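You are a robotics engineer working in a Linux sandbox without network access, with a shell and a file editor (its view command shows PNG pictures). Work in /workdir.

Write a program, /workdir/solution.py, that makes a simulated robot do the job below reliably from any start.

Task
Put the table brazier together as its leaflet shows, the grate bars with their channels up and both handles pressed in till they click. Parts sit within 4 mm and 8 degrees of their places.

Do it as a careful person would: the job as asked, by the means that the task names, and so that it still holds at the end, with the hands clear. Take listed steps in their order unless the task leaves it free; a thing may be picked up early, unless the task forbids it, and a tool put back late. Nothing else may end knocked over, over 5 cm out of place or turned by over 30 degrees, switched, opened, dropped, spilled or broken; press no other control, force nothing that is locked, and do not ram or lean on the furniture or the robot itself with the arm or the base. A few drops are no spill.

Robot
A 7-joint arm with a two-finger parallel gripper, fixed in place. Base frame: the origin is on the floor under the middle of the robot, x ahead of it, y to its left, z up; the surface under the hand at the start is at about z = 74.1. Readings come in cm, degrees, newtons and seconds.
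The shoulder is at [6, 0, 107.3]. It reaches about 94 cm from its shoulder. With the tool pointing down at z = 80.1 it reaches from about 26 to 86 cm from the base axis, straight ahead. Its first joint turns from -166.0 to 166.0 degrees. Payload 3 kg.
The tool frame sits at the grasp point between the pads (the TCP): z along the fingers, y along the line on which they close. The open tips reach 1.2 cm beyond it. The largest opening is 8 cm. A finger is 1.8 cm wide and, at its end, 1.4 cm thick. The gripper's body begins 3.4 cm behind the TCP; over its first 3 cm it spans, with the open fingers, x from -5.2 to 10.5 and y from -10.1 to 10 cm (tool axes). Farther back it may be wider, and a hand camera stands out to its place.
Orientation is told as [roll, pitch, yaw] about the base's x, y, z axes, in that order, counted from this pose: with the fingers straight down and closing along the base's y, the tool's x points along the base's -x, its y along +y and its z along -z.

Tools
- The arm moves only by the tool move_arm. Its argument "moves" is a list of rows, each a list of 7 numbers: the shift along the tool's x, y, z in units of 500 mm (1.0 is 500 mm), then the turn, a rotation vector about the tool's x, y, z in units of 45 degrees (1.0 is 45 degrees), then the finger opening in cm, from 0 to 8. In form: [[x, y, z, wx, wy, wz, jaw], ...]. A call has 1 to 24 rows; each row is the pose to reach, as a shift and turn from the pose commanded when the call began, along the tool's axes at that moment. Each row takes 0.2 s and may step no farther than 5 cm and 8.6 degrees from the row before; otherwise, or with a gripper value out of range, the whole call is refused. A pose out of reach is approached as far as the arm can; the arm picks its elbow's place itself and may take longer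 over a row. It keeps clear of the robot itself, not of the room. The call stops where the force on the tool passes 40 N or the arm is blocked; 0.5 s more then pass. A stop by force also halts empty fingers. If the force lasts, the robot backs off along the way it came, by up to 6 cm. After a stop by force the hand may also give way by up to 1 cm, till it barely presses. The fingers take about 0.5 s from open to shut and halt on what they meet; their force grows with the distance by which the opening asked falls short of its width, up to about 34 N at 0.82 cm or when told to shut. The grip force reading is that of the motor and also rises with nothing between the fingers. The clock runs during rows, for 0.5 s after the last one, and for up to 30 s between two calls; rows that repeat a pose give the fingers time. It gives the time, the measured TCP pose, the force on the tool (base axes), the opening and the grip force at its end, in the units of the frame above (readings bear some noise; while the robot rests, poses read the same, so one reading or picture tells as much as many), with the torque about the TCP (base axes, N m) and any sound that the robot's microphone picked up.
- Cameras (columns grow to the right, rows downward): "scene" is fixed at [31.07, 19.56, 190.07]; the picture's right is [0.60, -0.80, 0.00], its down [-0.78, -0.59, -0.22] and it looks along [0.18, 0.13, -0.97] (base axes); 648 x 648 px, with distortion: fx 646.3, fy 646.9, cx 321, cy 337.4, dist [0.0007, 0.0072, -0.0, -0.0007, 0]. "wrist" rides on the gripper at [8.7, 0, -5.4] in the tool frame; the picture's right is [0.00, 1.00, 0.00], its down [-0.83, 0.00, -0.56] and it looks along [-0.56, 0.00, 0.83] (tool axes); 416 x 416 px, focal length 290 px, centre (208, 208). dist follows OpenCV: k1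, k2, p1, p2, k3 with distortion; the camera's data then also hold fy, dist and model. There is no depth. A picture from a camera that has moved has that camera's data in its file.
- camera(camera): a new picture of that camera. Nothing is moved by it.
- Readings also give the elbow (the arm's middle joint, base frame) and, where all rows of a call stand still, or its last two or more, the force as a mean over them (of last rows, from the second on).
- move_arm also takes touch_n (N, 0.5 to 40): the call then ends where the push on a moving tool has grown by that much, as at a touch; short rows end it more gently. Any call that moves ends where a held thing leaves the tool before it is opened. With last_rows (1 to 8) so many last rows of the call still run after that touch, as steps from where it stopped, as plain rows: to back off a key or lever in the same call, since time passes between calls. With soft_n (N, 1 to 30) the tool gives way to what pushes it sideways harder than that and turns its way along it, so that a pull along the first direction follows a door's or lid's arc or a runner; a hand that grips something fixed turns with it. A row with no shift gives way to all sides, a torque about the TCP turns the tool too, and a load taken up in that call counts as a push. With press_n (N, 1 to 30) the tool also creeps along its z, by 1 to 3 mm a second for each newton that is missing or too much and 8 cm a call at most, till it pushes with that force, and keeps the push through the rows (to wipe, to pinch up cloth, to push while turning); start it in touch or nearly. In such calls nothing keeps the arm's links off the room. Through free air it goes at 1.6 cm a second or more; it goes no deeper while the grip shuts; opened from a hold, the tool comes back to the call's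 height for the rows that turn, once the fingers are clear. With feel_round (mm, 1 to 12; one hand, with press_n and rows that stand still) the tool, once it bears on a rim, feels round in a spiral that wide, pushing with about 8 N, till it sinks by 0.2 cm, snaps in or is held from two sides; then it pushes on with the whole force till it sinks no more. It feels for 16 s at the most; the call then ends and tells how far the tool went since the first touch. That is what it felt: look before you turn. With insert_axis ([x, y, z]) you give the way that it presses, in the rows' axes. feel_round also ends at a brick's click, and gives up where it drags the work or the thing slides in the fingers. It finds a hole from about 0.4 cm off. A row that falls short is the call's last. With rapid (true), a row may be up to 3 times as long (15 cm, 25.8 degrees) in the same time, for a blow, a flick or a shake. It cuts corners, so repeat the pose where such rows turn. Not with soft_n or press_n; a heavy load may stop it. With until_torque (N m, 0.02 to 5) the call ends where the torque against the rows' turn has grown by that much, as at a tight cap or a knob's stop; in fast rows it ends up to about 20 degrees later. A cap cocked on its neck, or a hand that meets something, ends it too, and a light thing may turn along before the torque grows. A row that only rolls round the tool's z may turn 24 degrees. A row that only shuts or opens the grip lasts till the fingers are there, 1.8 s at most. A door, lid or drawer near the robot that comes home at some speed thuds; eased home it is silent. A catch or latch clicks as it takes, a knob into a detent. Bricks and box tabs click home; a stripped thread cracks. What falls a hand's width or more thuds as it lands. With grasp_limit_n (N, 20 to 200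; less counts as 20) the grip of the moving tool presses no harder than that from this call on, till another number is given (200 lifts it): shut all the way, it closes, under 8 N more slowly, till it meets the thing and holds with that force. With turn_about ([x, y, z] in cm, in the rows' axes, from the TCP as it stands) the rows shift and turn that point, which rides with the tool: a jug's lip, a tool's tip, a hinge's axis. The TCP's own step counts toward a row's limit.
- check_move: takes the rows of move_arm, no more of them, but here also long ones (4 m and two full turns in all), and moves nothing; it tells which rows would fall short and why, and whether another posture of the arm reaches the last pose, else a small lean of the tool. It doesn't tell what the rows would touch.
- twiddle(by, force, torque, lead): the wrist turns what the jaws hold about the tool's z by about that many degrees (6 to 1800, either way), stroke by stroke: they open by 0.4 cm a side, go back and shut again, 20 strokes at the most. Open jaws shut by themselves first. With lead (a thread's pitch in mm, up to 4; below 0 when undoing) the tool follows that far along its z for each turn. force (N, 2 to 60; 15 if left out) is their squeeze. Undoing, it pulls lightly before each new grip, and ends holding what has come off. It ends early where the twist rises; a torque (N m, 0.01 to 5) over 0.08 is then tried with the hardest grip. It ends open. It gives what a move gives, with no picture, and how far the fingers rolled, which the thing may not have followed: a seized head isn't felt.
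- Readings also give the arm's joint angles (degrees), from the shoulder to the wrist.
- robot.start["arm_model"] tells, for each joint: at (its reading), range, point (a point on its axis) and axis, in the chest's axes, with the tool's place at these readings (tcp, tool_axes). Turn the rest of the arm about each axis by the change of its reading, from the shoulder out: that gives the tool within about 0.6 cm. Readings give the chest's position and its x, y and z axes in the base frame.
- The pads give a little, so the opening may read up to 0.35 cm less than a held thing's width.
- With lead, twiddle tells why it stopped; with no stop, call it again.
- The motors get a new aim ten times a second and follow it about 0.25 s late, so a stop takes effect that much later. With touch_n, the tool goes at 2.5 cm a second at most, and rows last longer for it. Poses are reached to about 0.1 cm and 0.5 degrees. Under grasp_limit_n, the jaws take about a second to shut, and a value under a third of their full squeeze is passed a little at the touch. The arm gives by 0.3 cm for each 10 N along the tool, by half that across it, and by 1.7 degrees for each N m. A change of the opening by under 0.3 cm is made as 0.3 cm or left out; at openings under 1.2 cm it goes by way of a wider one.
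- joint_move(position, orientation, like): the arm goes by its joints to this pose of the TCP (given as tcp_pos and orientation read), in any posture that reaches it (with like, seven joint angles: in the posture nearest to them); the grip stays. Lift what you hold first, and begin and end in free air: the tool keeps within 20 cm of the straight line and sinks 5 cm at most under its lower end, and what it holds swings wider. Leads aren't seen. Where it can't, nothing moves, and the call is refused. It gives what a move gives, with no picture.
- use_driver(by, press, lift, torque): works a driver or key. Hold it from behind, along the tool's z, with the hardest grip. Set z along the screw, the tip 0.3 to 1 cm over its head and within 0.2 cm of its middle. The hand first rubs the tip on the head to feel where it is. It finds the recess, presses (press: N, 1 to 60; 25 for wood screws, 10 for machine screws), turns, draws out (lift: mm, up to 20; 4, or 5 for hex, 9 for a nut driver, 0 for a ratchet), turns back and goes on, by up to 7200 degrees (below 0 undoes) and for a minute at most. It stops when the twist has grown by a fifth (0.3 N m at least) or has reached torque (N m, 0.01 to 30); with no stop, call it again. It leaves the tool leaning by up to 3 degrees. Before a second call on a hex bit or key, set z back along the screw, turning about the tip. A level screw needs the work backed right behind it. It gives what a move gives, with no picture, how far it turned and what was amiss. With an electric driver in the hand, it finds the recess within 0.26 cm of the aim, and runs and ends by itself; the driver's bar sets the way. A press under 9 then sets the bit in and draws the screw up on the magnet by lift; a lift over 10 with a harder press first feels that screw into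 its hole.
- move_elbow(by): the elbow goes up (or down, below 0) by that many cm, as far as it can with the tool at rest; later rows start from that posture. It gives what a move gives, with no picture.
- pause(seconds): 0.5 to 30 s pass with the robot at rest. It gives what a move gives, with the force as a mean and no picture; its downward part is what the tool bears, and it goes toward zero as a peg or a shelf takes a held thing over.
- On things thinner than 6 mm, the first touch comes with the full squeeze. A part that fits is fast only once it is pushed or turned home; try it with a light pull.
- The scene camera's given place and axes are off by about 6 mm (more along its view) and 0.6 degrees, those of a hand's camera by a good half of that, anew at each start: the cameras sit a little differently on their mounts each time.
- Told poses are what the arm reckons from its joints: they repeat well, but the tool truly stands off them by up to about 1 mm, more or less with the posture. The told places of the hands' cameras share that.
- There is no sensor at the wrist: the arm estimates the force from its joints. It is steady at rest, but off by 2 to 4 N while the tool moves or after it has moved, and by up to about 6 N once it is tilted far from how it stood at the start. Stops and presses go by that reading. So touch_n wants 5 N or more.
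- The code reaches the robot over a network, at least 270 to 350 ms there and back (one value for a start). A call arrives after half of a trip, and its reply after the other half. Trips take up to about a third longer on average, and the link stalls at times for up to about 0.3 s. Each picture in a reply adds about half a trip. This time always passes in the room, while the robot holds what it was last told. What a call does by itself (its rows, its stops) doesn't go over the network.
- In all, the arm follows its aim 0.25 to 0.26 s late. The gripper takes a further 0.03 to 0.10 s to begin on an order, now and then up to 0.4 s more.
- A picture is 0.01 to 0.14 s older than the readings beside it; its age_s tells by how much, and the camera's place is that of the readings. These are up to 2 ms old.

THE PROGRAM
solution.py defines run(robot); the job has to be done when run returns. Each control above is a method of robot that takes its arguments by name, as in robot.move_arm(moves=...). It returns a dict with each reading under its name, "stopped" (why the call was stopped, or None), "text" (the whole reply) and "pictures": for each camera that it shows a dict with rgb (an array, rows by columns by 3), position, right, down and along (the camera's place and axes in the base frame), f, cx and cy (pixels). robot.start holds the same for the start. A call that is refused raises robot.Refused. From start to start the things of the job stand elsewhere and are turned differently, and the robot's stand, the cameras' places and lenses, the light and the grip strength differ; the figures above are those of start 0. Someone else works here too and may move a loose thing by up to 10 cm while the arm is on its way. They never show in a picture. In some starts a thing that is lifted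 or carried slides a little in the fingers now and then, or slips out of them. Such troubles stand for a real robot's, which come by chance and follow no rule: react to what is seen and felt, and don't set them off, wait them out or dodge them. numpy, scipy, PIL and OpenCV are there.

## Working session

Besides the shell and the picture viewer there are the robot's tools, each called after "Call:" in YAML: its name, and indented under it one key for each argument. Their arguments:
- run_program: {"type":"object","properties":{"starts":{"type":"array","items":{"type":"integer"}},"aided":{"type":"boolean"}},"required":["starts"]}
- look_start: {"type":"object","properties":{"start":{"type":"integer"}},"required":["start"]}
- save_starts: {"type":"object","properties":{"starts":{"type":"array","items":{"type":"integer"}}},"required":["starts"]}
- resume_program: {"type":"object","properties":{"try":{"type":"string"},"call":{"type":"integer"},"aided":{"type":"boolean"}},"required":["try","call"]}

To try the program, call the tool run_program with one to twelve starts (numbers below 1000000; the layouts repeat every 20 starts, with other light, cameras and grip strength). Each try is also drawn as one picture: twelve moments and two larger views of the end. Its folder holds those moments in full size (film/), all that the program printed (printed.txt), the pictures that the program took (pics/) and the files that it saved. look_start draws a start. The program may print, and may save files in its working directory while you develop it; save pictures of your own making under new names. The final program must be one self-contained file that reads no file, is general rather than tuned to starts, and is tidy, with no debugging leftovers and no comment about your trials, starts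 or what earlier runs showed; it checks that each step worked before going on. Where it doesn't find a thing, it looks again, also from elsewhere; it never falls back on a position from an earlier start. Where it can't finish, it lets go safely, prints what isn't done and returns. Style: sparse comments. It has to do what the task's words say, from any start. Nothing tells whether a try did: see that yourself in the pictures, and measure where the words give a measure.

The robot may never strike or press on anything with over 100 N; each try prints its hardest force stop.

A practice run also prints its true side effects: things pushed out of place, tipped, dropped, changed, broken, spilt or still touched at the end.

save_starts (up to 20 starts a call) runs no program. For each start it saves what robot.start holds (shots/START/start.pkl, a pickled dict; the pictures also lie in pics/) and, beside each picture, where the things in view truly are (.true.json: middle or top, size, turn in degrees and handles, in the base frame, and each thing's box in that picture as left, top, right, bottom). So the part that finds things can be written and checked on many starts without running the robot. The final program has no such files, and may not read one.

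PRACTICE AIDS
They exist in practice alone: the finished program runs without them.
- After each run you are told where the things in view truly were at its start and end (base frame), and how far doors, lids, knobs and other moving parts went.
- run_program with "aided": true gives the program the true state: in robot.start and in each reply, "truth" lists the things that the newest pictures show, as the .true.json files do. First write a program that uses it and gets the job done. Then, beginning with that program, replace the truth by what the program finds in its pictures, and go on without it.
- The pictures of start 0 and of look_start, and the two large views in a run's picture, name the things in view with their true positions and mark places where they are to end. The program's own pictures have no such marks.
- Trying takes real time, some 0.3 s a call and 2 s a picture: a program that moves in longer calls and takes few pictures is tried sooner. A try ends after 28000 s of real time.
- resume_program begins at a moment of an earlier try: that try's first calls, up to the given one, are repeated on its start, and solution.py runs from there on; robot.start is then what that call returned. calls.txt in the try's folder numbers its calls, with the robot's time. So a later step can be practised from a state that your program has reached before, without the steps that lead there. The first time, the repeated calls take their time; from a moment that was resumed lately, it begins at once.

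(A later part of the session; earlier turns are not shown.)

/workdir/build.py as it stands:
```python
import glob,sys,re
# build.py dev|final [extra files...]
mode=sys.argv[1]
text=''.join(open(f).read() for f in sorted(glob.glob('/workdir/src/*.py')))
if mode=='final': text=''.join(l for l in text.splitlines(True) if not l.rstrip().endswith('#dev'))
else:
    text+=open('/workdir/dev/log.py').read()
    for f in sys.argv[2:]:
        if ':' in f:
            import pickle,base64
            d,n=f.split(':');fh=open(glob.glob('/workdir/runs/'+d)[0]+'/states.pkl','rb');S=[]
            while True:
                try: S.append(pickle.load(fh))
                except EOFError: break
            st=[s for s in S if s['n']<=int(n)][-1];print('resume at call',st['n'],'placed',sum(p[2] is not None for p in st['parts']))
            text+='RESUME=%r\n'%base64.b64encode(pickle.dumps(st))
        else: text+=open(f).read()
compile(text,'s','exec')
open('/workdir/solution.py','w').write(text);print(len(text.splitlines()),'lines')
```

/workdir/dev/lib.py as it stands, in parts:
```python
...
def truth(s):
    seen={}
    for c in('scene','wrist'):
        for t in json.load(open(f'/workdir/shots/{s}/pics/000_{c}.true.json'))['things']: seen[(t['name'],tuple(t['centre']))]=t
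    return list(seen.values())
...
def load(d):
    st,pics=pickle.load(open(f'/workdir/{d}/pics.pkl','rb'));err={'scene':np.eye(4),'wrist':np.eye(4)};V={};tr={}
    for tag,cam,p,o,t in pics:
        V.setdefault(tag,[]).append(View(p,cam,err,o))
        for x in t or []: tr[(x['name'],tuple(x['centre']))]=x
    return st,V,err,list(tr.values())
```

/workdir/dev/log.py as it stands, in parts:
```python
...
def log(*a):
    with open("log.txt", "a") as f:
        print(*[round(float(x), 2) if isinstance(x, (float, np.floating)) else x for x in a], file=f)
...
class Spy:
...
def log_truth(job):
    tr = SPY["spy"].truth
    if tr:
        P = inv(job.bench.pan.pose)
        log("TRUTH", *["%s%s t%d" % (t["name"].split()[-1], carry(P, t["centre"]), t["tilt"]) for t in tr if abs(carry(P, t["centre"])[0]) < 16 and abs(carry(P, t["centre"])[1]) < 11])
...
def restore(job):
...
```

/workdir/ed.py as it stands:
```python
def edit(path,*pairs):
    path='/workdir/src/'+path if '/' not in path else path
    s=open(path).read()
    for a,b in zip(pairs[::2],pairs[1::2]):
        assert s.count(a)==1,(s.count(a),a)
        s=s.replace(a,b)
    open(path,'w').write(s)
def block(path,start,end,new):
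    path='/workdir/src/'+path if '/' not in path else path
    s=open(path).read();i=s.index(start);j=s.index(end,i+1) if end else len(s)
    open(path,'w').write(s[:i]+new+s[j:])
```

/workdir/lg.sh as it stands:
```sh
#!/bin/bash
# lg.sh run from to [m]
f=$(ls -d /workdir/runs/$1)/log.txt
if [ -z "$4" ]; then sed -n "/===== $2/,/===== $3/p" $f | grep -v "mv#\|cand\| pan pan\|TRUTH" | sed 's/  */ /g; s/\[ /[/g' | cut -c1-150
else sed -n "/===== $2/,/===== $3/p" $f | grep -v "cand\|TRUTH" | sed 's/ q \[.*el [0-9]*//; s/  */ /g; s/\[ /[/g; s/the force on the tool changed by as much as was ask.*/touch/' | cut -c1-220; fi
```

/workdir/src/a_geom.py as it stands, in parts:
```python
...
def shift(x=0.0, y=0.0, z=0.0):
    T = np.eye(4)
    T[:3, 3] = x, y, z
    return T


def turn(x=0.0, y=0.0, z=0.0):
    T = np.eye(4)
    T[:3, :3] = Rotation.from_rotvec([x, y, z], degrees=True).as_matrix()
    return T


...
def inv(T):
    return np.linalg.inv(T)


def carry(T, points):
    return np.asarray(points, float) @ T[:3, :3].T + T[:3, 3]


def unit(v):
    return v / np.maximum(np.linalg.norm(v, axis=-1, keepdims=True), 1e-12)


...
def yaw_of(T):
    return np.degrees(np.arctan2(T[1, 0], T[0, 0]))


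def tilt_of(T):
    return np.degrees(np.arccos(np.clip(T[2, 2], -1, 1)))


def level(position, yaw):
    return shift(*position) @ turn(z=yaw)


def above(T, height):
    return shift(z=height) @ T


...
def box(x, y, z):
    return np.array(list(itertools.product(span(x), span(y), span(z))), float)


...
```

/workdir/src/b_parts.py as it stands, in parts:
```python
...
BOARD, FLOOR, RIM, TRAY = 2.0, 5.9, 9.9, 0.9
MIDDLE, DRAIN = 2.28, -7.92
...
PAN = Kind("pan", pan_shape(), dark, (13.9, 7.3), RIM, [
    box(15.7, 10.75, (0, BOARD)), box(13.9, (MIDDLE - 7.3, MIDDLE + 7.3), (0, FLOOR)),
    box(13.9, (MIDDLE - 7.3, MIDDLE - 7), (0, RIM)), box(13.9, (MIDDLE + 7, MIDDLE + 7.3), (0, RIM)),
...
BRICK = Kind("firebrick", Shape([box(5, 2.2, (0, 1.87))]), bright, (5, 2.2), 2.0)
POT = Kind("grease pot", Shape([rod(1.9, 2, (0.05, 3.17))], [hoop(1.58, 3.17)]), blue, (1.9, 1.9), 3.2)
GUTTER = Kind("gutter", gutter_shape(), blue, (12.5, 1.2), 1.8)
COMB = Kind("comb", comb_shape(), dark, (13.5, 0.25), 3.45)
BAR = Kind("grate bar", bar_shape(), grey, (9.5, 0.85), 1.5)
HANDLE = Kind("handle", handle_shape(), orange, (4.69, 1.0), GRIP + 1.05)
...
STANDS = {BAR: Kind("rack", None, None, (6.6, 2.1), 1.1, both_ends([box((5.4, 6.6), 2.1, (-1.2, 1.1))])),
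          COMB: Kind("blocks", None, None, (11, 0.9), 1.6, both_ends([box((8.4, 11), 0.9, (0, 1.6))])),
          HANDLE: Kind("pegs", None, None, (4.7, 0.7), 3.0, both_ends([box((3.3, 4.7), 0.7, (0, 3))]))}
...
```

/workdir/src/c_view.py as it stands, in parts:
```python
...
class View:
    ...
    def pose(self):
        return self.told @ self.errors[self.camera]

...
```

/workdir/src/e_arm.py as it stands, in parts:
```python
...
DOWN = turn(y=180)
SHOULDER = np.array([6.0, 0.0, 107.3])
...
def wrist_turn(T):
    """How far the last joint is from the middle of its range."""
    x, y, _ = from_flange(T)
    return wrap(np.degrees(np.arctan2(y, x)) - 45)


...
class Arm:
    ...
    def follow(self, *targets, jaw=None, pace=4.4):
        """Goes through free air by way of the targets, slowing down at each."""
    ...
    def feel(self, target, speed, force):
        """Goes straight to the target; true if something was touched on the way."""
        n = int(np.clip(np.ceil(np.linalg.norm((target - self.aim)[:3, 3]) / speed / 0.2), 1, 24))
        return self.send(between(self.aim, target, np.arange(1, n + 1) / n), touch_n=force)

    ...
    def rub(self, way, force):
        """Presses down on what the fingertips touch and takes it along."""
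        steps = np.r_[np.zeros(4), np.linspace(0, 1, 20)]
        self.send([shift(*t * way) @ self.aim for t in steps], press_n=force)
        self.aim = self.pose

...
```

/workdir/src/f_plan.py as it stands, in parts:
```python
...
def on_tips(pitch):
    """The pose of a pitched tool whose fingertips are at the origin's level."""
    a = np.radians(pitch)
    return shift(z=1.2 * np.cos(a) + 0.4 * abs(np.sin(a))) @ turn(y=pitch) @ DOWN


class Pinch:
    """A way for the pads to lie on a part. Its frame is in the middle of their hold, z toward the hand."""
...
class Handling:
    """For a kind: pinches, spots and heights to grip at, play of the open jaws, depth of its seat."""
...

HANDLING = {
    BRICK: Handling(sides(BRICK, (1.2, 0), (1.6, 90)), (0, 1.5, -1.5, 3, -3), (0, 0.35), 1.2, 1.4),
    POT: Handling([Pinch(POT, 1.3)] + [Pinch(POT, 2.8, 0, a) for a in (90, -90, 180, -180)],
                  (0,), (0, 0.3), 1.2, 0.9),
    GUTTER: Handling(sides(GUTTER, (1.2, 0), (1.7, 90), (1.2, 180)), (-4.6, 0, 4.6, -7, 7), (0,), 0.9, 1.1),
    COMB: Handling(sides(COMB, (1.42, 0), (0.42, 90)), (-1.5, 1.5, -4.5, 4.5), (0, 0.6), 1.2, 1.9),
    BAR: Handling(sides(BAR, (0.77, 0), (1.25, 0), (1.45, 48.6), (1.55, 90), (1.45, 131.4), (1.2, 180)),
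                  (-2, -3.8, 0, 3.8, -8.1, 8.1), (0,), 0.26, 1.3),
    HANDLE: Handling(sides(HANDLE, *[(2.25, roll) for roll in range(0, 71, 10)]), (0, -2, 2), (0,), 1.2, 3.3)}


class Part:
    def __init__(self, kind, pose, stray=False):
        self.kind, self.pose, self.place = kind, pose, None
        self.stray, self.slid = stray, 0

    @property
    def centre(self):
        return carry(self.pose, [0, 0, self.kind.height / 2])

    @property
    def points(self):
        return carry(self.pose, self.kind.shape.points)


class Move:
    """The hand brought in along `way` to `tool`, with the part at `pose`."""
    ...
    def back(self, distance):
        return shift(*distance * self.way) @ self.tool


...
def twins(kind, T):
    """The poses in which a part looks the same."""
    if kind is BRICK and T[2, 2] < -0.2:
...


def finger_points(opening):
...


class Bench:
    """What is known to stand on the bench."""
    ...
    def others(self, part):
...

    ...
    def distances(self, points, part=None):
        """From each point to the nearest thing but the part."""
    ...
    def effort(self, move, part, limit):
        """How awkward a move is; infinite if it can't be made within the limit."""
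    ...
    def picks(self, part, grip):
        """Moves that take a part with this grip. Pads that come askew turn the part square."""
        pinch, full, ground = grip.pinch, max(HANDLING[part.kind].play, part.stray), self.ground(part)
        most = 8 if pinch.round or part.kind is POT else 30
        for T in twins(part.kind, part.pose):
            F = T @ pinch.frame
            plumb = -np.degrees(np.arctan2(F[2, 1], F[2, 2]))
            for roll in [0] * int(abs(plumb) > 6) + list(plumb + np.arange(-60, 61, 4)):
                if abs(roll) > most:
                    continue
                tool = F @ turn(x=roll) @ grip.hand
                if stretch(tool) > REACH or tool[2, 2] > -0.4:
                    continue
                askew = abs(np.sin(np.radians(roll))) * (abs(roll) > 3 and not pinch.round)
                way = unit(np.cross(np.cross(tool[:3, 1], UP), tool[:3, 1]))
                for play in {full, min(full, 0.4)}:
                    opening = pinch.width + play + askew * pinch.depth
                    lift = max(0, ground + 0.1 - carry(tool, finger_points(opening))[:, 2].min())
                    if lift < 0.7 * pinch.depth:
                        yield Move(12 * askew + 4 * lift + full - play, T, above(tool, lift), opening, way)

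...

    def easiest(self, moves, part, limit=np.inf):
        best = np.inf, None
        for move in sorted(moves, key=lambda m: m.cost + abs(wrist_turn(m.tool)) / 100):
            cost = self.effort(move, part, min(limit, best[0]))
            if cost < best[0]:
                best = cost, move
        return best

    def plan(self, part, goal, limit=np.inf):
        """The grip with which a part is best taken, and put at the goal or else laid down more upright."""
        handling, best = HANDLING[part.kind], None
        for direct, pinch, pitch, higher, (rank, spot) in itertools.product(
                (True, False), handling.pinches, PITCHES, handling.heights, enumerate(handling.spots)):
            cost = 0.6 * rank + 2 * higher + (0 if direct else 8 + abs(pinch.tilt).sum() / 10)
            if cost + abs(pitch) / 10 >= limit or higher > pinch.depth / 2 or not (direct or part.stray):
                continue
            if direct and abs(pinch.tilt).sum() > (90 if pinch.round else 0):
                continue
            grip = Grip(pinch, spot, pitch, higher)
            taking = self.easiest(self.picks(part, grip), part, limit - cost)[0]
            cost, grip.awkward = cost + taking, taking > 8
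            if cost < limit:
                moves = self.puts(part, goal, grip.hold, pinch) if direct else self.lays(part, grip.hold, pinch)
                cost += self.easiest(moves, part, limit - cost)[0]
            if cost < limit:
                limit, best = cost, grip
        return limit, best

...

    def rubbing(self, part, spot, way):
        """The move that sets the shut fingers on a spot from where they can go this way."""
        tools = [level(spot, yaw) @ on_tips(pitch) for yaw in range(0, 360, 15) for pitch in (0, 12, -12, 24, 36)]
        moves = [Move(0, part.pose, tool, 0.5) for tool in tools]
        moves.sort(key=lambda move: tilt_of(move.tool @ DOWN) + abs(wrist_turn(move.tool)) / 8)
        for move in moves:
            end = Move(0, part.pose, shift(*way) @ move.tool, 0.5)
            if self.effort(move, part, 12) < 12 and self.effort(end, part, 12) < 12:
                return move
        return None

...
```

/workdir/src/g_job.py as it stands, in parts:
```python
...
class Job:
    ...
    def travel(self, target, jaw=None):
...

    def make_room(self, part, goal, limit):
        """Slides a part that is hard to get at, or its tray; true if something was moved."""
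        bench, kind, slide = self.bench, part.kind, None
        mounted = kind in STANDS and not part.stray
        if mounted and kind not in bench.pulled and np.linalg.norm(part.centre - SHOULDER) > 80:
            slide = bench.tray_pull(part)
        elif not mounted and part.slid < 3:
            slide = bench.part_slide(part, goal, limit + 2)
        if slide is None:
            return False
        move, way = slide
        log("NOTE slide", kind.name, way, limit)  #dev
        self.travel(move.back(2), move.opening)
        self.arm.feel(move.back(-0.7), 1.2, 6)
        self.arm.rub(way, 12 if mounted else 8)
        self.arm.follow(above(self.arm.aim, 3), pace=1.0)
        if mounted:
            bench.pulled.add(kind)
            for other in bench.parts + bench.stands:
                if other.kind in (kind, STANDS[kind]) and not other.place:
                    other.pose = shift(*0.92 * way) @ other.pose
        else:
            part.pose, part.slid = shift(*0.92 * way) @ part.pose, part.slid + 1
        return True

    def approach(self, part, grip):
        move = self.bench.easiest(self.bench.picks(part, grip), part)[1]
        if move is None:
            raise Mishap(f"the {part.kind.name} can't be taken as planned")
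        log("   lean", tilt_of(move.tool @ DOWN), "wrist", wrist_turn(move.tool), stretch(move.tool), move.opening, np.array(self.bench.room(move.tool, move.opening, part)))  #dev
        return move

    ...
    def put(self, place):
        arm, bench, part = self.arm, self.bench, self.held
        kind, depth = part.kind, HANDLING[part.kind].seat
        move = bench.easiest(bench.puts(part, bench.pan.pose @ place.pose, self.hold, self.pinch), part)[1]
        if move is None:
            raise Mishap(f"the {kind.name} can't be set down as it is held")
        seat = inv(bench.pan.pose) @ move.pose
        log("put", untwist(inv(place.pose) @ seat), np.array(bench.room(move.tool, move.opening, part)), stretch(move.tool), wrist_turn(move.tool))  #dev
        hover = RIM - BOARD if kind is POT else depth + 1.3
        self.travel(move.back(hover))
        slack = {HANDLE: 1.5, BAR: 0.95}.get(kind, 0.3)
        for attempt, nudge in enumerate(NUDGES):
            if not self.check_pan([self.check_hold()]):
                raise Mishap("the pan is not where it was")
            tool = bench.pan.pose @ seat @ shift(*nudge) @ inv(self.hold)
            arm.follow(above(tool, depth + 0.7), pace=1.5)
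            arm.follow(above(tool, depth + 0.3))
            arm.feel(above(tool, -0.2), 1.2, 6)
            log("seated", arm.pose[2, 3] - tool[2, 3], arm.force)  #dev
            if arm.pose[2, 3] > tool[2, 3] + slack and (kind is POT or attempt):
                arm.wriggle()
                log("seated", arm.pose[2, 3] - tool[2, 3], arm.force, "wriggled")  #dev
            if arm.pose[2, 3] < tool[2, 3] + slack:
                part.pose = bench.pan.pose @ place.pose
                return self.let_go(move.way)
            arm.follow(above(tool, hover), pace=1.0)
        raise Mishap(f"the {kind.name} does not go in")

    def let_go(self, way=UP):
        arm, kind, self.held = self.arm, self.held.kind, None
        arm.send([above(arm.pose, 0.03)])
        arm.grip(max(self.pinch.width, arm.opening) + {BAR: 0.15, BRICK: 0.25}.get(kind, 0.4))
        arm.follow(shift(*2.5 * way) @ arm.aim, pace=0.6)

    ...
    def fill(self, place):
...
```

View /workdir/v/a.png

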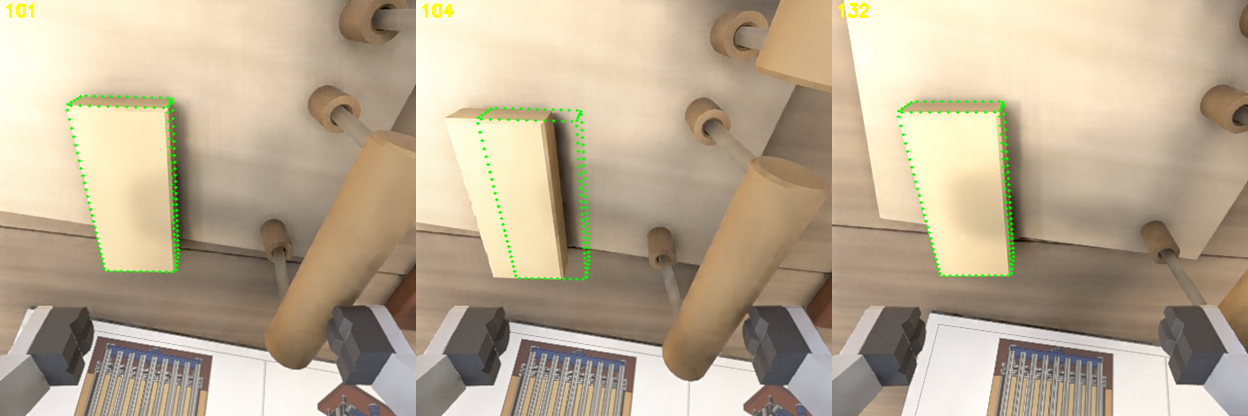

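```bash
cd /workdir && grep -n "stock handle\|cand handle" runs/020_start43/log.txt | head -20; for d in runs/01[5-9]_* runs/020_*; do echo -n "$d: "; sed -n '/===== grate bar 1/,/===== handle 1/p' $d/log.txt | grep "^seated" | awk '{printf "%s ", $2}'; echo; done | grep -v ": $"; for d in runs/01[7-9]_* runs/020_*; do echo -n "$(basename $d): "; sed -n '1,/=====/p' $d/log.txt | grep -c "^stock"; done | tr '\n' ' '
```

```text
53:   cand handle 0.67 0.56 0.54 [22.6 -9.6 -0. ] 4
54:   cand handle 0.64 0.56 0.53 [22.6 -9.6 -0. ] 4
55:   cand handle 0.64 0.55 0.52 [22.6  1.7 -0.1] 4
56:   cand handle 0.59 0.56 0.51 [22.6 -9.6 -0. ] 4
57:   cand handle 0.57 0.56 0.51 [22.6 -9.6 -0. ] 4
58:   cand handle 0.57 0.27 0.24 [-32.5 -11.3   0.3] 1
59:   cand handle 0.56 0.56 0.5 [23.6 -9.5 -0. ] 5
60:   cand handle 0.56 0.56 0.5 [22.6  1.8 -0.1] 4
61:   cand handle 0.54 0.23 0.2 [ -6.8 -24.   -0.3] 2
62:   cand handle 0.53 0.23 0.2 [  8.8 -24.4   0.3] 0
63:   cand handle 0.53 0.39 0.34 [32.5 16.3  0.2] 3
64:   cand handle 0.52 0.28 0.24 [-33.8  -6.2   0. ] 1
82:stock handle 0.54 [22.58 -9.62  0.88] 3.58
83:stock handle 0.52 [22.64  1.73  0.8 ] 3.98
243:   cand handle 0.73 0.61 0.61 [ 29.  -11.3  -0. ] 2
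244:   cand handle 0.71 0.58 0.57 [28.5  0.1 -0.1] 1
245:   cand handle 0.54 0.23 0.2 [  9.  -24.6  -0.4] 4
246:   cand handle 0.53 0.23 0.2 [ -6.6 -24.2  -0.2] 1
247:   cand handle 0.52 0.3 0.26 [-33.2  -6.8  -0.1] 2
248:   cand handle 0.51 0.31 0.27 [-33.7 -10.6  -0.1] 4
runs/015_start43: -0.01 -0.07 -0.08 -0.13 -0.12 -0.13 -0.13 -0.1 0.7 0.74 0.82 -0.24 
runs/015_start44: -0.01 -0.1 -0.1 -0.12 -0.09 -0.09 -0.1 -0.13 0.82 0.11 
runs/017_start41: 0.02 -0.04 -0.05 -0.15 -0.09 -0.1 0.44 0.0 
runs/017_start48: -0.02 -0.09 -0.18 -0.13 0.38 -0.05 -0.1 0.43 -0.15 
runs/017_start7: 0.03 0.03 -0.12 0.21 
runs/020_start43: -0.03 -0.1 -0.17 -0.11 -0.17 -0.12 -0.07 0.08 0.62 
runs/020_start46: -0.05 -0.15 -0.1 -0.09 -0.13 -0.12 -0.02 0.12 -0.09 
017_start25: 19 017_start40: 19 017_start41: 19 017_start43: 19 017_start46: 19 017_start48: 19 017_start7: 19 018_start43: 0 019_start41: 0 020_start25: 19 020_start40: 19 020_start43: 19 020_start46: 19 020_start7: 19 
```

```bash
cd /workdir && python3 -c "
from PIL import Image
import glob
fs=['00_0s','05_183s','06_271s','07_365s']
ims=[Image.open('runs/020_start43/film/%s.png'%f) for f in fs];print(ims[0].size)
w,h=ims[0].size
k=640/w
S=Image.new('RGB',(1280,2*int(h*k)))
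for i,m in enumerate(ims): S.paste(m.resize((640,int(h*k))),(i%2*640,i//2*int(h*k)))
S.save('v/a.png')
"; sed -n '1,/===== firebrick 1/p' runs/020_start43/log.txt | grep "^stock\|^calib" | grep -v "bar\|comb"; python3 -c "
exec(open('dev/lib.py').read())
for t in truth(3):
    if any(k in t['name'] for k in ('handle','brick','pot','tray','pan')): print(t['name'],t['centre'],t.get('turn'),t.get('size'))
"
```

```text
(640, 400)
calibrated [-0.11 -0.06  0.52  0.68  0.16  0.09] [ 71.9   10.36  73.23  -0.    -0.01 -85.21] 0.55
stock firebrick 0.87 [ 39.64 -18.41   0.89] 1.96
stock firebrick 0.86 [39.75  2.    0.87] 0.94
stock firebrick 0.81 [28.74  6.64  0.87] 0.31
stock firebrick 0.79 [ 33.54 -10.87   0.88] 2.06
stock grease pot 0.75 [ 24.08 -21.26   0.95] 0.25
stock gutter 0.7 [  0.01 -24.27   0.9 ] 0.41
stock handle 0.54 [22.58 -9.62  0.88] 3.58
stock handle 0.52 [22.64  1.73  0.8 ] 3.98
brazier pan [71.9, 10.4, 79.9] None [31.4, 21.5, 9.9]
small firebrick [56.9, -30.6, 76.8] None [4.4, 10.0, 2.0]
small firebrick [63.9, -23.9, 76.8] None [4.4, 10.0, 2.0]
small firebrick [77.2, -29.0, 76.8] None [4.4, 10.0, 2.0]
```

View /workdir/v/a.png

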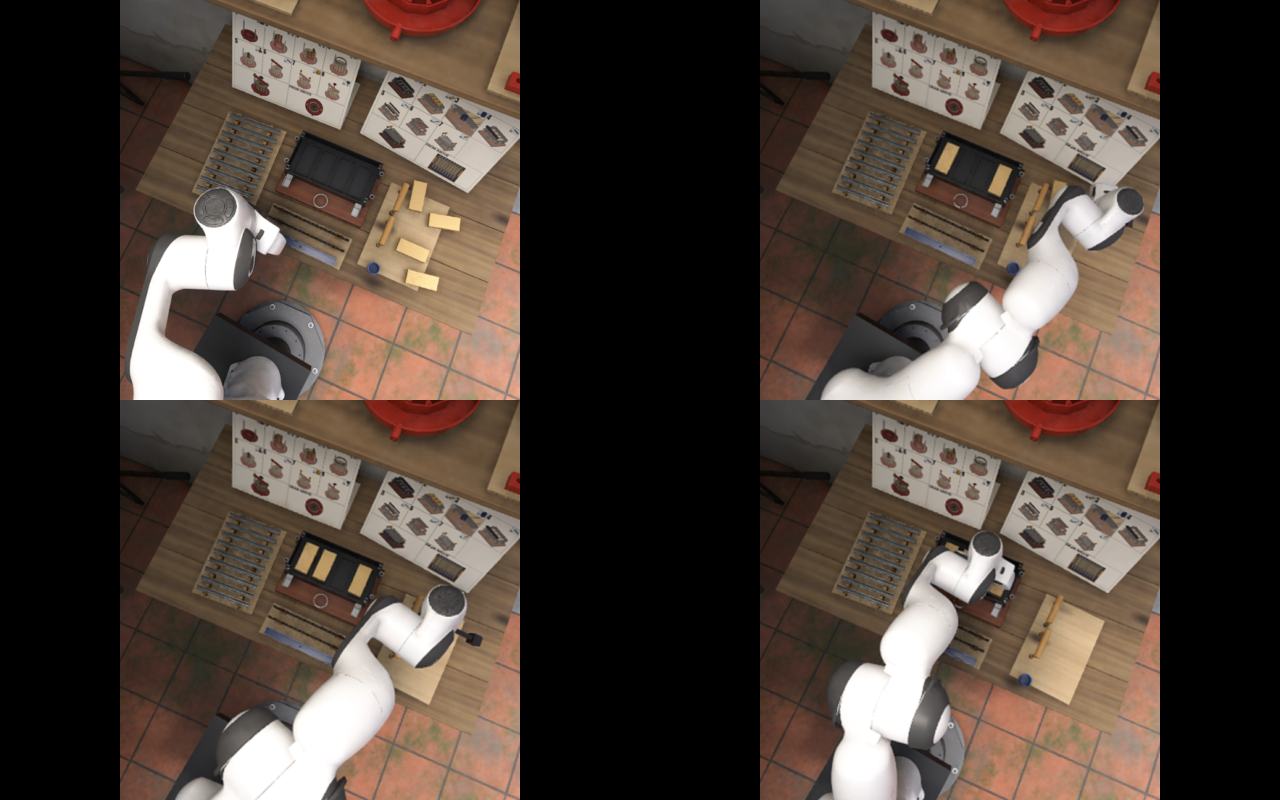

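```bash
cd /workdir && cat > dev/e8.py <<'EOF'

def run(robot):
    robot = Spy(robot); job = Job(robot); restore(job)
    plan = iter([(0, 0, 0), (0.45, 0.43, 0), (0.55, 0.52, 0), (0.45, 0.43, 0), (0.65, 0.6, 0), (0, 0.95, 1), (0.15, 0.95, 1), (-0.15, 0.95, 1), (0.3, 0.95, 1)])
    for place in job.places:
        if place.kind is BAR:
            d, h, drop = next(plan)
            def puts(self, part, goal, hold, pinch):
                for T in twins(BAR, goal @ shift(0, d, h + 0.2 * drop)): yield Move(0, T, T @ inv(hold), pinch.width + 0.1)
            Bench.puts = puts
            job.fill(place)
    log_truth(job)
EOF
python3 - <<'EOF'
import pickle
fh=open('/workdir/runs/020_start43/states.pkl','rb')
while 1:
    try: s=pickle.load(fh);print(s['n'],sum(p[2] is not None for p in s['parts']),end='; ')
    except EOFError: break
EOF
```

```text
32 0; 56 1; 75 2; 93 3; 148 4; 167 5; 185 6; 204 7; 223 8; 241 9; 259 10; 277 11; 295 12; 313 13; 331 14; 349 15; 368 16; 387 17; 411 18; 
```

```bash
cd /workdir && python3 build.py dev 020_start43:223 dev/e8.py
```

```text
resume at call 223 placed 8
1613 lines
```

Call:
resume_program:
  try: "020_start43"
  call: 223
  aided: true

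```text
start 43: the program ran to its end; ended at 806 s after 164 calls; force stops 1, the hardest at 54 N; side effects: none; picture: runs/021_start43/film.png
truly, at the start (base frame, cm): brazier pan middle [71.9, 10.4, 78.2], turned -85.0 degrees; grate bar middle [49.8, 39.0, 76.1], turned 8.0 degrees; grate bar middle [53.2, 39.4, 76.1], turned 8.0 degrees; grate bar middle [56.5, 39.9, 76.1], turned 8.0 degrees; grate bar middle [59.9, 40.4, 76.1], turned 8.0 degrees; grate bar middle [63.3, 40.8, 76.1], turned 8.0 degrees; grate bar middle [66.6, 41.3, 76.1], turned 8.0 degrees; grate bar middle [70.0, 41.8, 76.1], turned 8.0 degrees; grate bar middle [73.4, 42.2, 76.1], turned 8.0 degrees; grate bar middle [76.7, 42.7, 76.1], turned 8.0 degrees; grate comb middle [52.1, 8.6, 75.9], turned -86.0 degrees; grate comb middle [55.9, 8.9, 75.9], turned -86.0 degrees; grease gutter middle [47.7, 8.4, 75.1], turned -86.0 degrees; small firebrick middle [56.9, -30.6, 75.2], turned -166.0 degrees; small firebrick middle [63.9, -23.9, 75.2], turned 4.0 degrees; small firebrick middle [77.2, -29.0, 75.2], turned -161.0 degrees
truly, at the end (base frame, cm): brazier pan middle [72.0, 10.4, 78.2], turned -85.0 degrees; grate bar middle [74.3, -1.4, 84.5], turned -85.0 degrees; grate bar middle [73.9, 1.6, 84.5], turned -85.0 degrees; grate bar middle [73.7, 4.6, 84.5], turned -85.0 degrees; grate bar middle [73.4, 7.6, 84.5], turned -85.0 degrees; grate bar middle [73.2, 10.6, 84.5], turned -85.0 degrees; grate bar middle [72.9, 13.5, 84.5], turned -85.0 degrees; grate bar middle [72.7, 16.6, 84.5], turned -85.0 degrees; grate bar middle [72.5, 19.5, 84.5], turned -85.0 degrees; grate bar middle [72.2, 22.5, 84.5], turned -85.0 degrees; grate comb middle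 [80.1, 11.1, 83.1], turned -85.0 degrees; grate comb middle [68.4, 10.2, 83.1], turned -85.0 degrees; grease gutter middle [64.1, 9.7, 82.0], turned -85.0 degrees; small firebrick middle [73.4, 19.9, 80.2], turned 95.0 degrees; small firebrick middle [75.0, 1.2, 80.2], turned -85.0 degrees; small firebrick middle [74.0, 13.7, 80.2], turned 95.0 degrees
```

```bash
cd /workdir; ls -d runs/02[1-9]*; grep "^seated\|^placed\|^plan\|TRUTH" runs/021_start43/log.txt | sed 's/  */ /g' | cut -c1-330
```

```text
runs/021_start43
plan 0.02 [0. 0.] [-2. 0.81 -0. ]
seated -0.01 [-0.9 0.4 4.2]
placed grate bar 1 True [-0. 0.01 0.04 -0.11 0.06 -0.09]
plan 0.02 [0. 0.] [-2. 0.81 -0. ]
seated -0.12 [-0.7 -1.8 1.4]
placed grate bar 2 True [-0.05 0.04 0.02 -0. 0.21 -0.4 ]
plan 0.02 [0. 0.] [-2. 0.81 -0. ]
seated -0.14 [-1. -0.5 -1. ]
placed grate bar 3 True [-0.01 0.08 0.01 -0.16 0.22 0.05]
plan 0.01 [0. 0.] [-2. 0.81 -0. ]
seated -0.12 [ 0.8 -2.2 0.6]
placed grate bar 4 True [-0.04 0.07 0.02 -0.2 0.21 0.04]
plan 0.04 [0. 0.] [-2. 0.81 -0. ]
seated -0.12 [ 0.1 -1.1 0.7]
placed grate bar 5 True [-0.03 0.06 0.04 -0.22 0.09 0.29]
plan 0.01 [0. 0.] [-2. 0.81 -0. ]
seated -0.27 [-0.4 0.8 -0.2]
placed grate bar 6 True [-0.04 0.08 0.03 0.08 0.15 0.01]
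plan 0.01 [0. 0.] [-2. 0.81 -0. ]
seated -0.17 [-0.5 1.2 -1.5]
placed grate bar 7 True [-0.05 0.12 0.02 -0.08 0.24 0.17]
plan 2.08 [0. 0.] [-3.8 0.81 -0. ]
seated -0.18 [ 0.3 0.8 -0.3]
placed grate bar 8 True [-0.03 0.07 0.02 -0.09 0.19 0.07]
plan 5.49 [0. 0.] [-3.8 0.81 -0. ]
seated -0.21 [ 0.4 0.3 -1. ]
placed grate bar 9 True [ 0.01 0.1 0.03 -0.14 0.09 -0.09]
TRUTH pan[-0.03 0.05 4.97] t0 bar[11.92 1.36 11.27] t0 bar[ 8.9 1.21 11.27] t0 bar[ 5.9 1.26 11.27] t0 bar[ 2.88 1.21 11.27] t0 bar[-0.13 1.26 11.27] t0 bar[-3.04 1.21 11.27] t0 bar[-6.15 1.27 11.27] t0 bar[-9.05 1.31 11.27] t0 bar[-12.07 1.26 11.27] t0 comb[-0.05 8.18 9.87] t0 comb[-0.13 -3.55 9.87] t0 gutter[ 0.01 -7.88 8.77] 
```

```bash
cd /workdir && for r in 020_start7 020_start40; do ./lg.sh $r "comb 2" "xx" m | tail -n +2 | cut -c1-200 | grep -v "lean\|refit" | sed 's/miss \[[^]]*\] //' | sed -n '1p;6,12p'; done; ./lg.sh 020_start25 "firebrick 2" "xx" m | grep -v "lean\|refit" | sed 's/miss \[[^]]*\] //' | cut -c1-200 | sed -n '2p;7,13p'
```

```text
plan 7.96 [0. 0.] [-1.5 1.09 -0. ]
 mv#175 t354.5 n2 [44.82 13.07 79.62] [-23.6 -0.1 96. ] F [0.5 -0.4 2.8] M [0. 0.11 0. ] jaw 0.0 0.66 28.9 
 mv#176 t356.3 n5 [44.8 13.08 82.53] [-23.8 0. 96.1] F [1. -0.5 -3.1] M [-0.01 0.04 0.04] jaw 0.0 0.49 28.9 
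 #177 hold comb moved [-0.08 -0. -0.13 0.02 0.22 0. ] support 0.84 err [-0.07 -0.06 -0.03] tilt 23.85 23
put [0. -0. 0. -0. 0. 180.] [1.02 4.15] 41.84 37.05
 mv#178 t359.0 n9 [44.74 13.06 89.87] [-23.9 0.1 96.2] F [0.4 -1.4 -0.5] M [0.1 -0.11 0.17] jaw 0.0 0.0 22.9 stopped in row 4: the held thing left the tool; the 
MISHAP the part slipped out of the fingers
plan 6.89 [0. 0.] [-1.5 1.09 -0. ]
 mv#174 t344.6 n2 [45.31 28.18 78.91] [-19.5 -0.2 128.8] F [-1.2 0.6 -0.9] M [-0.31 0.04 0.02] jaw 0.0 0.57 29.7 
 mv#175 t346.6 n6 [45.35 28.15 81.93] [-20. -0.2 128.7] F [1.3 -0.6 -3.5] M [-0.03 0.24 -0.13] jaw 0.0 0.0 23.3 stopped in row 6: the held thing left the tool; th
MISHAP the part slipped out of the fingers
plan 2.72 [0. 0.] [0. 0.95 -0. ]
 mv#58 t129.1 n2 [56.32 -30.03 76.79] [-0.1 -0.2 92.3] F [-0. -0.5 2.7] M [0.15 -0.03 0.04] jaw 0.0 4.37 27.0 
 mv#59 t131.2 n6 [56.28 -30.06 79.79] [-0.1 -0.2 92.3] F [1.1 -1. -2.5] M [0.13 0.14 -0.04] jaw 0.0 4.37 27.3 
put [0. -0. 0.19 -5. 0. -0. ] [0.38 2.22] 54.06 -42.45
 mv#60 t132.9 n22 [56.39 -29.84 87.27] [-0.1 -0.1 91.3] F [-0.9 -2.9 0.5] M [0.36 -0.24 -0.11] jaw 0.0 0.0 21.5 stopped in row 5: the held thing left the tool; the commanded p
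MISHAP the part slipped out of the fingers
```

```bash
cd /workdir && rm -rf src_v2 && cp -r src src_v2 && python3 - <<'EOF'
from ed import *
edit('b_parts.py',"box(13.9, (MIDDLE - 7.3, MIDDLE + 7.3), (0, FLOOR)),","box(13.9, (MIDDLE - 7.3, MIDDLE + 7.3), (0, FLOOR + 0.3)),")
block('f_plan.py','HANDLING = {','class Part:','''HANDLING = {
    BRICK: Handling(sides(BRICK, (1.5, 0), (1.8, 90)), (0, 1.5, -1.5, 3, -3), (0, 0.25, 0.6), 1.2, 1.4),
    POT: Handling([Pinch(POT, 2.0)] + [Pinch(POT, 2.8, 0, a) for a in (90, -90, 180, -180)],
                  (0,), (0, 0.5, 1.0), 1.2, 0.9),
    GUTTER: Handling(sides(GUTTER, (1.5, 0), (1.8, 90), (1.5, 180)), (-4.6, 0, 4.6, -7, 7), (0, 0.4), 0.9, 1.1),
    COMB: Handling(sides(COMB, (1.9, 0), (0.42, 90)), (-1.5, 1.5, -4.5, 4.5), (0, 0.45, 0.9), 1.2, 1.9),
    BAR: Handling(sides(BAR, (1.35, 0), (1.45, 48.6), (1.55, 90), (1.45, 131.4), (1.2, 180)),
                  (-2, -3.8, 0, 3.8, -8.1, 8.1), (0, 0.55), 0.26, 1.3),
    HANDLE: Handling(sides(HANDLE, *[(2.45, roll) for roll in range(0, 71, 10)]), (0, -2, 2), (0,), 1.2, 3.3)}


''')
edit('f_plan.py','''        most = 8 if pinch.round or part.kind is POT else 30
''','''        most = 8 if pinch.round or part.kind is POT else 30
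        strain = 40 if part.kind is COMB and not part.stray else 12
''',"Move(12 * askew + 4","Move(strain * askew + 4",
"cost = 0.6 * rank + 2 * higher +","cost = 0.6 * rank + 5 * higher +")
block('f_plan.py','    def puts(','    def easiest(','''    def puts(self, part, goal, hold, pinch):
        """Moves that set a part, held so, into its place, or so little over it that it drops in."""
        kind, offsets = part.kind, [(0, 0, 0)]
        if kind is BAR:
            beside = [(inv(goal) @ p.pose)[1, 3] for p in self.others(part) if p.kind is BAR and p.place]
            sides = [np.sign(y) for y in beside if abs(y) < 4]
            tips = carry(inv(hold), finger_points(pinch.width))[:, 2].min()
            offsets = [[(0, 0, 0)], [(-0.5 * sum(sides), 0.45, 0)], [(0, 1.85 - tips, 0)]][min(2, len(sides))]
        elif kind is COMB:
            offsets = [(0, 0, 0), (0, 0.3, 0), (0, 0.6, 0)]
        elif kind is BRICK:
            offsets = [(0, z + abs(roll) / 26, roll) for z in (0, 0.15, 0.3) for roll in (0, 4, -4, 8, -8)]
        for y, z, roll in offsets:
            for T in twins(kind, goal @ shift(0, y, z) @ turn(x=roll)):
                yield Move(z + 6 * max(0, z - 1) + abs(roll) / 8, T, T @ inv(hold), pinch.width + 0.1)

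''')
block('f_plan.py','    def rubbing(','','''    def sweeping(self, part, tools, opening, way):
        """The easiest move to one of these tool poses from which the hand can go on this way."""
        for tool in sorted(tools, key=lambda T: tilt_of(T @ DOWN) + abs(wrist_turn(T)) / 8):
            moves = [Move(0, part.pose, shift(*t * way) @ tool, opening) for t in (0, 0.5, 1)]
            if all(self.effort(move, part, 9) < 9 for move in moves):
                return moves[0]
        return None

    def pushing(self, part, way, opening):
        """The move that sets the fingertips behind a part, to push it this way."""
        along, points, tools = unit(way), part.points, []
        spot = [*part.centre[:2], points[:, 2].min() + min(0.45, np.ptp(points[:, 2]) / 3)]
        for flip, pitch in itertools.product((0, 180), (0, 12, -12, 24, -24, 36)):
            tool = level(spot, np.degrees(np.arctan2(way[1], way[0])) + flip) @ on_tips(pitch)
            tips = carry(tool, finger_points(opening))
            gap = (points @ along).min() - (tips[tips[:, 2] < points[:, 2].max() + 1] @ along).max()
            tools.append(shift(*(gap - 0.4) * along) @ tool)
        return self.sweeping(part, tools, opening, way)

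    def part_push(self, part, goal, limit):
        """How to push a part to where it is easier to take: the move behind it, and the way."""
        start, points, best = part.pose, part.points, None
        gap = min(0.3, self.distances(points, part).min()) - 0.1
        for length, angle in itertools.product((3, 5, 7, 9), range(0, 360, 45 if part.kind is POT else 90)):
            way = length * turn(z=yaw_of(start) + angle)[:3, 0]
            x, y, _ = carry(inv(self.frame), part.centre + way)
            if length >= limit or abs(x) > 42 or y < -22:
                continue
            if all(self.distances(points + t * way, part).min() > gap for t in np.linspace(0.1, 1, length + 1)):
                move = self.pushing(part, way, 4.0 if angle % 180 and part.kind is not POT else 1.2)
                part.pose = shift(*way) @ start
                cost = length / 2 + self.plan(part, goal, limit - length / 2)[0] if move else np.inf
                part.pose = start
                if cost < limit:
                    limit, best = cost, (move, way)
        return best

    def tray_pull(self, part):
        """How to draw a part's tray a little nearer: the move onto the tray, and the way."""
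        part = max((p for p in self.parts if p.kind is part.kind and not (p.place or p.stray)),
                   key=lambda p: np.linalg.norm(p.centre - SHOULDER))
        along, across = part.pose[:3, :2].T[::1 if part.kind is HANDLE else -1] * [1, 1, 0]
        along = along * np.sign(along @ (SHOULDER - part.centre))
        across = across * np.sign(across @ (part.centre - self.pan.centre)) * (part.kind is HANDLE)
        for distance in (1.9,) if part.kind is COMB else (14, 17, 10, 7):
            spot = np.r_[part.centre[:2], self.frame[2, 3] + TRAY + 0.1] + distance * along + 5 * across
            tools = [level(spot, yaw_of(part.pose) + yaw) @ on_tips(pitch)
                     for yaw in range(0, 360, 15) for pitch in (0, 12, -12, 24, -24, 36)]
            if move := self.sweeping(part, tools, 0.5, 4.3 * along):
                return move, 4.3 * along
        return None
''')
block('g_job.py','    def make_room(','    def approach(','''    def make_room(self, part, goal, limit):
        """Pushes a part that is hard to get at, or draws its tray nearer; true if something was moved."""
        arm, bench, kind, shove = self.arm, self.bench, part.kind, None
        mounted = kind in STANDS and not part.stray
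        if mounted and kind not in bench.pulled and (kind is COMB or np.linalg.norm(part.centre - SHOULDER) > 80):
            shove = bench.tray_pull(part)
        elif not mounted and part.pushes < 3:
            shove = bench.part_push(part, goal, limit)
        if shove is None:
            return False
        move, way = shove
        log("NOTE shove", kind.name, way, limit, tilt_of(move.tool @ DOWN), wrist_turn(move.tool))  #dev
        self.travel(move.back(kind.height + 1), move.opening)
        if mounted:
            arm.feel(move.back(-0.7), 1.5, 6)
            arm.rub(way, 12)
            bench.pulled.add(kind)
            for other in bench.parts + bench.stands:
                if other.kind in (kind, STANDS[kind]) and not other.place:
                    other.pose = shift(*0.92 * way) @ other.pose
        else:
            part.pushes += 1
            if not arm.feel(move.tool, 2.0, 6):
                arm.feel(shift(*way + 0.4 * unit(way)) @ move.tool, 2.5, 10)
                part.pose = shift(*(arm.pose - move.tool)[:2, 3] - 0.4 * unit(way)[:2]) @ part.pose
                arm.follow(shift(*-0.4 * unit(way)) @ arm.aim)
        arm.follow(above(arm.aim, kind.height + 1), pace=1.0)
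        return True

''')
edit('f_plan.py',"self.stray, self.slid = stray, 0","self.stray, self.pushes = stray, 0")
edit('g_job.py',"slack = {HANDLE: 1.5, BAR: 0.95}.get(kind, 0.3)","slack = {HANDLE: 1.5, BRICK: 0.2}.get(kind, 0.3)",
"{BAR: 0.15, BRICK: 0.25}","{BAR: 0.25, BRICK: 0.25}")
EOF
python3 build.py dev
```

```text
1617 lines
```

Call:
run_program:
  starts: [7,25,40,43]
  aided: true

```text
start 7: the program ran to its end; ended at 829 s after 407 calls; force stops 1, the hardest at 40 N; side effects: none; picture: runs/022_start7/film.png
truly, at the start (base frame, cm): brazier pan middle [58.5, 14.6, 79.9], turned -84.0 degrees; grate bar middle [39.9, 47.5, 77.8], turned 6.0 degrees; grate bar middle [43.3, 47.9, 77.8], turned 6.0 degrees; grate bar middle [46.6, 48.2, 77.8], turned 6.0 degrees; grate bar middle [50.0, 48.6, 77.8], turned 6.0 degrees; grate bar middle [53.4, 49.0, 77.8], turned 6.0 degrees; grate bar middle [56.8, 49.3, 77.8], turned 6.0 degrees; grate bar middle [60.2, 49.7, 77.8], turned 6.0 degrees; grate bar middle [63.5, 50.0, 77.8], turned 6.0 degrees; grate bar middle [66.9, 50.4, 77.8], turned 6.0 degrees; grate comb middle [40.6, 14.1, 77.6], turned -84.0 degrees; grate comb middle [44.4, 14.5, 77.6], turned -84.0 degrees; grease gutter middle [36.2, 13.7, 76.8], turned -84.0 degrees; small firebrick middle [41.1, -23.2, 76.8], turned 144.0 degrees; small firebrick middle [50.7, -18.0, 76.9], turned -176.0 degrees; small firebrick middle [58.2, -24.5, 76.9], turned 6.0 degrees
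truly, at the end (base frame, cm): brazier pan middle [58.6, 14.6, 79.9], turned -83.0 degrees; grate bar middle [61.3, 2.9, 86.2], turned -83.0 degrees; grate bar middle [60.9, 5.9, 86.2], turned -83.0 degrees; grate bar middle [60.5, 8.9, 86.2], turned -84.0 degrees; grate bar middle [60.1, 11.9, 86.2], turned -83.0 degrees; grate bar middle [59.8, 14.8, 86.2], turned -84.0 degrees; grate bar middle [59.4, 17.8, 86.2], turned -84.0 degrees; grate bar middle [59.2, 20.8, 86.2], turned -84.0 degrees; grate bar middle [58.7, 23.8, 86.2], turned -84.0 degrees; grate bar middle [58.4, 26.8, 86.2], turned -83.0 degrees; grate comb middle [66.7, 15.6, 84.8], turned -83.0 degrees; grate comb middle [55.0, 14.3, 84.8], turned -83.0 degrees; grease gutter middle [50.7, 13.7, 83.7], turned -83.0 degrees; small firebrick middle [59.7, 24.2, 81.9], turned 97.0 degrees; small firebrick middle [61.9, 5.6, 81.9], turned 96.0 degrees; small firebrick middle [60.4, 18.0, 81.9], turned -83.0 degrees

start 25: the program ran to its end; ended at 802 s after 412 calls; force stops 0; side effects: none; picture: runs/022_start25/film.png
truly, at the start (base frame, cm): brazier pan middle [66.2, 4.1, 78.7], turned -90.0 degrees; grate bar middle [50.8, 34.6, 76.6], turned 12.0 degrees; grate bar middle [54.1, 35.3, 76.6], turned 12.0 degrees; grate bar middle [57.5, 36.0, 76.6], turned 12.0 degrees; grate bar middle [60.8, 36.7, 76.6], turned 12.0 degrees; grate bar middle [64.1, 37.4, 76.6], turned 12.0 degrees; grate bar middle [67.5, 38.2, 76.6], turned 12.0 degrees; grate bar middle [70.8, 38.9, 76.6], turned 12.0 degrees; grate bar middle [74.1, 39.6, 76.6], turned 12.0 degrees; grate bar middle [77.4, 40.3, 76.6], turned 12.0 degrees; grate comb middle [47.0, 4.3, 76.3], turned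 -88.0 degrees; grate comb middle [50.8, 4.4, 76.3], turned -88.0 degrees; grease gutter middle [42.6, 4.1, 75.5], turned -88.0 degrees; small firebrick middle [48.7, -30.3, 75.6], turned 2.0 degrees; small firebrick middle [56.3, -30.0, 75.6], turned 2.0 degrees; small firebrick middle [63.9, -29.7, 75.6], turned 2.0 degrees
truly, at the end (base frame, cm): brazier pan middle [66.3, 4.1, 78.7], turned -90.0 degrees; grate bar middle [67.8, -7.9, 85.0], turned -89.0 degrees; grate bar middle [67.7, -4.9, 85.0], turned -89.0 degrees; grate bar middle [67.7, -1.9, 85.0], turned -89.0 degrees; grate bar middle [67.6, 1.1, 85.0], turned -89.0 degrees; grate bar middle [67.7, 4.1, 85.0], turned -89.0 degrees; grate bar middle [67.6, 7.1, 85.0], turned -89.0 degrees; grate bar middle [67.5, 10.1, 85.0], turned -89.0 degrees; grate bar middle [67.6, 13.0, 85.1], turned -89.0 degrees; grate bar middle [67.8, 16.1, 85.0], turned -89.0 degrees; grate comb middle [74.5, 4.2, 83.5], turned -90.0 degrees; grate comb middle [62.7, 4.0, 83.5], turned -90.0 degrees; grease gutter middle [58.4, 4.1, 82.4], turned -90.0 degrees; small firebrick middle [68.6, 13.5, 80.6], turned -90.0 degrees; small firebrick middle [68.6, -5.2, 80.6], turned -90.0 degrees; small firebrick middle [68.6, 7.3, 80.6], turned -90.0 degrees

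start 40: the program ran to its end; ended at 878 s after 434 calls; force stops 0; side effects: none; picture: runs/022_start40/film.png
truly, at the start (base frame, cm): brazier pan middle [55.5, 39.6, 79.2], turned -48.0 degrees; grate bar middle [20.6, 48.5, 77.1], turned 54.0 degrees; grate bar middle [22.6, 51.2, 77.1], turned 54.0 degrees; grate bar middle [24.6, 54.0, 77.1], turned 54.0 degrees; grate bar middle [26.6, 56.7, 77.1], turned 54.0 degrees; grate bar middle [28.6, 59.5, 77.1], turned 54.0 degrees; grate bar middle [30.6, 62.3, 77.1], turned 54.0 degrees; grate bar middle [32.6, 65.0, 77.1], turned 54.0 degrees; grate bar middle [34.6, 67.8, 77.1], turned 54.0 degrees; grate bar middle [36.6, 70.5, 77.1], turned 54.0 degrees; grate comb middle [41.5, 27.0, 76.8], turned -51.0 degrees; grate comb middle [44.4, 29.4, 76.8], turned -51.0 degrees; grease gutter middle [38.1, 24.2, 76.0], turned -51.0 degrees; small firebrick middle [66.3, -3.3, 76.1], turned -121.0 degrees; small firebrick middle [68.7, 8.0, 76.1], turned 42.0 degrees; small firebrick middle [74.3, 13.1, 76.1], turned 42.0 degrees
truly, at the end (base frame, cm): brazier pan middle [55.7, 39.6, 79.2], turned -48.0 degrees; grate bar middle [64.7, 31.7, 85.5], turned -48.0 degrees; grate bar middle [62.6, 33.9, 85.5], turned -48.0 degrees; grate bar middle [60.6, 36.1, 85.5], turned -48.0 degrees; grate bar middle [58.6, 38.4, 85.5], turned -48.0 degrees; grate bar middle [56.6, 40.5, 85.5], turned -48.0 degrees; grate bar middle [54.6, 42.8, 85.5], turned -48.0 degrees; grate bar middle [52.5, 45.0, 85.5], turned -48.0 degrees; grate bar middle [48.4, 49.4, 85.5], turned -48.0 degrees; grate comb middle [61.7, 45.2, 84.0], turned -48.0 degrees; grate comb middle [53.0, 37.3, 84.0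], turned -48.0 degrees; grease gutter middle [49.7, 34.3, 82.9], turned -48.0 degrees; small firebrick middle [63.7, 34.2, 81.1], turned -48.0 degrees; small firebrick middle [55.2, 43.5, 81.1], turned -48.0 degrees; small firebrick middle [59.4, 38.8, 81.1], turned 133.0 degrees; grease pot middle [49.8, 34.3, 77.8], turned -116.0 degrees

start 43: the program ran to its end; ended at 974 s after 469 calls; force stops 0; side effects: none; picture: runs/022_start43/film.png
truly, at the start (base frame, cm): brazier pan middle [71.9, 10.4, 78.2], turned -85.0 degrees; grate bar middle [49.8, 39.0, 76.1], turned 8.0 degrees; grate bar middle [53.2, 39.4, 76.1], turned 8.0 degrees; grate bar middle [56.5, 39.9, 76.1], turned 8.0 degrees; grate bar middle [59.9, 40.4, 76.1], turned 8.0 degrees; grate bar middle [63.3, 40.8, 76.1], turned 8.0 degrees; grate bar middle [66.6, 41.3, 76.1], turned 8.0 degrees; grate bar middle [70.0, 41.8, 76.1], turned 8.0 degrees; grate bar middle [73.4, 42.2, 76.1], turned 8.0 degrees; grate bar middle [76.7, 42.7, 76.1], turned 8.0 degrees; grate comb middle [52.1, 8.6, 75.9], turned -86.0 degrees; grate comb middle [55.9, 8.9, 75.9], turned -86.0 degrees; grease gutter middle [47.7, 8.4, 75.1], turned -86.0 degrees; small firebrick middle [56.9, -30.6, 75.2], turned -166.0 degrees; small firebrick middle [63.9, -23.9, 75.2], turned 4.0 degrees; small firebrick middle [77.2, -29.0, 75.2], turned -161.0 degrees
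truly, at the end (base frame, cm): brazier pan middle [72.0, 10.5, 78.2], turned -85.0 degrees; grate bar middle [74.3, -1.3, 84.5], turned -85.0 degrees; grate bar middle [74.0, 1.7, 84.5], turned -85.0 degrees; grate bar middle [73.7, 4.6, 84.5], turned -85.0 degrees; grate bar middle [73.5, 7.6, 84.5], turned -85.0 degrees; grate bar middle [73.2, 10.6, 84.5], turned -85.0 degrees; grate bar middle [72.9, 13.6, 84.5], turned -85.0 degrees; grate bar middle [72.5, 19.6, 84.5], turned -85.0 degrees; grate bar middle [72.1, 22.6, 84.5], turned -85.0 degrees; grate comb middle [80.1, 11.2, 83.1], turned -85.0 degrees; grate comb middle [68.4, 10.2, 83.1], turned -85.0 degrees; grease gutter middle [64.1, 9.8, 82.0], turned -85.0 degrees; small firebrick middle [73.5, 20.0, 80.2], turned -85.0 degrees; small firebrick middle [75.0, 1.3, 80.2], turned -85.0 degrees; small firebrick middle [74.0, 13.8, 80.2], turned 95.0 degrees; small firebrick middle [74.5, 7.6, 80.2], turned -85.0 degrees
```

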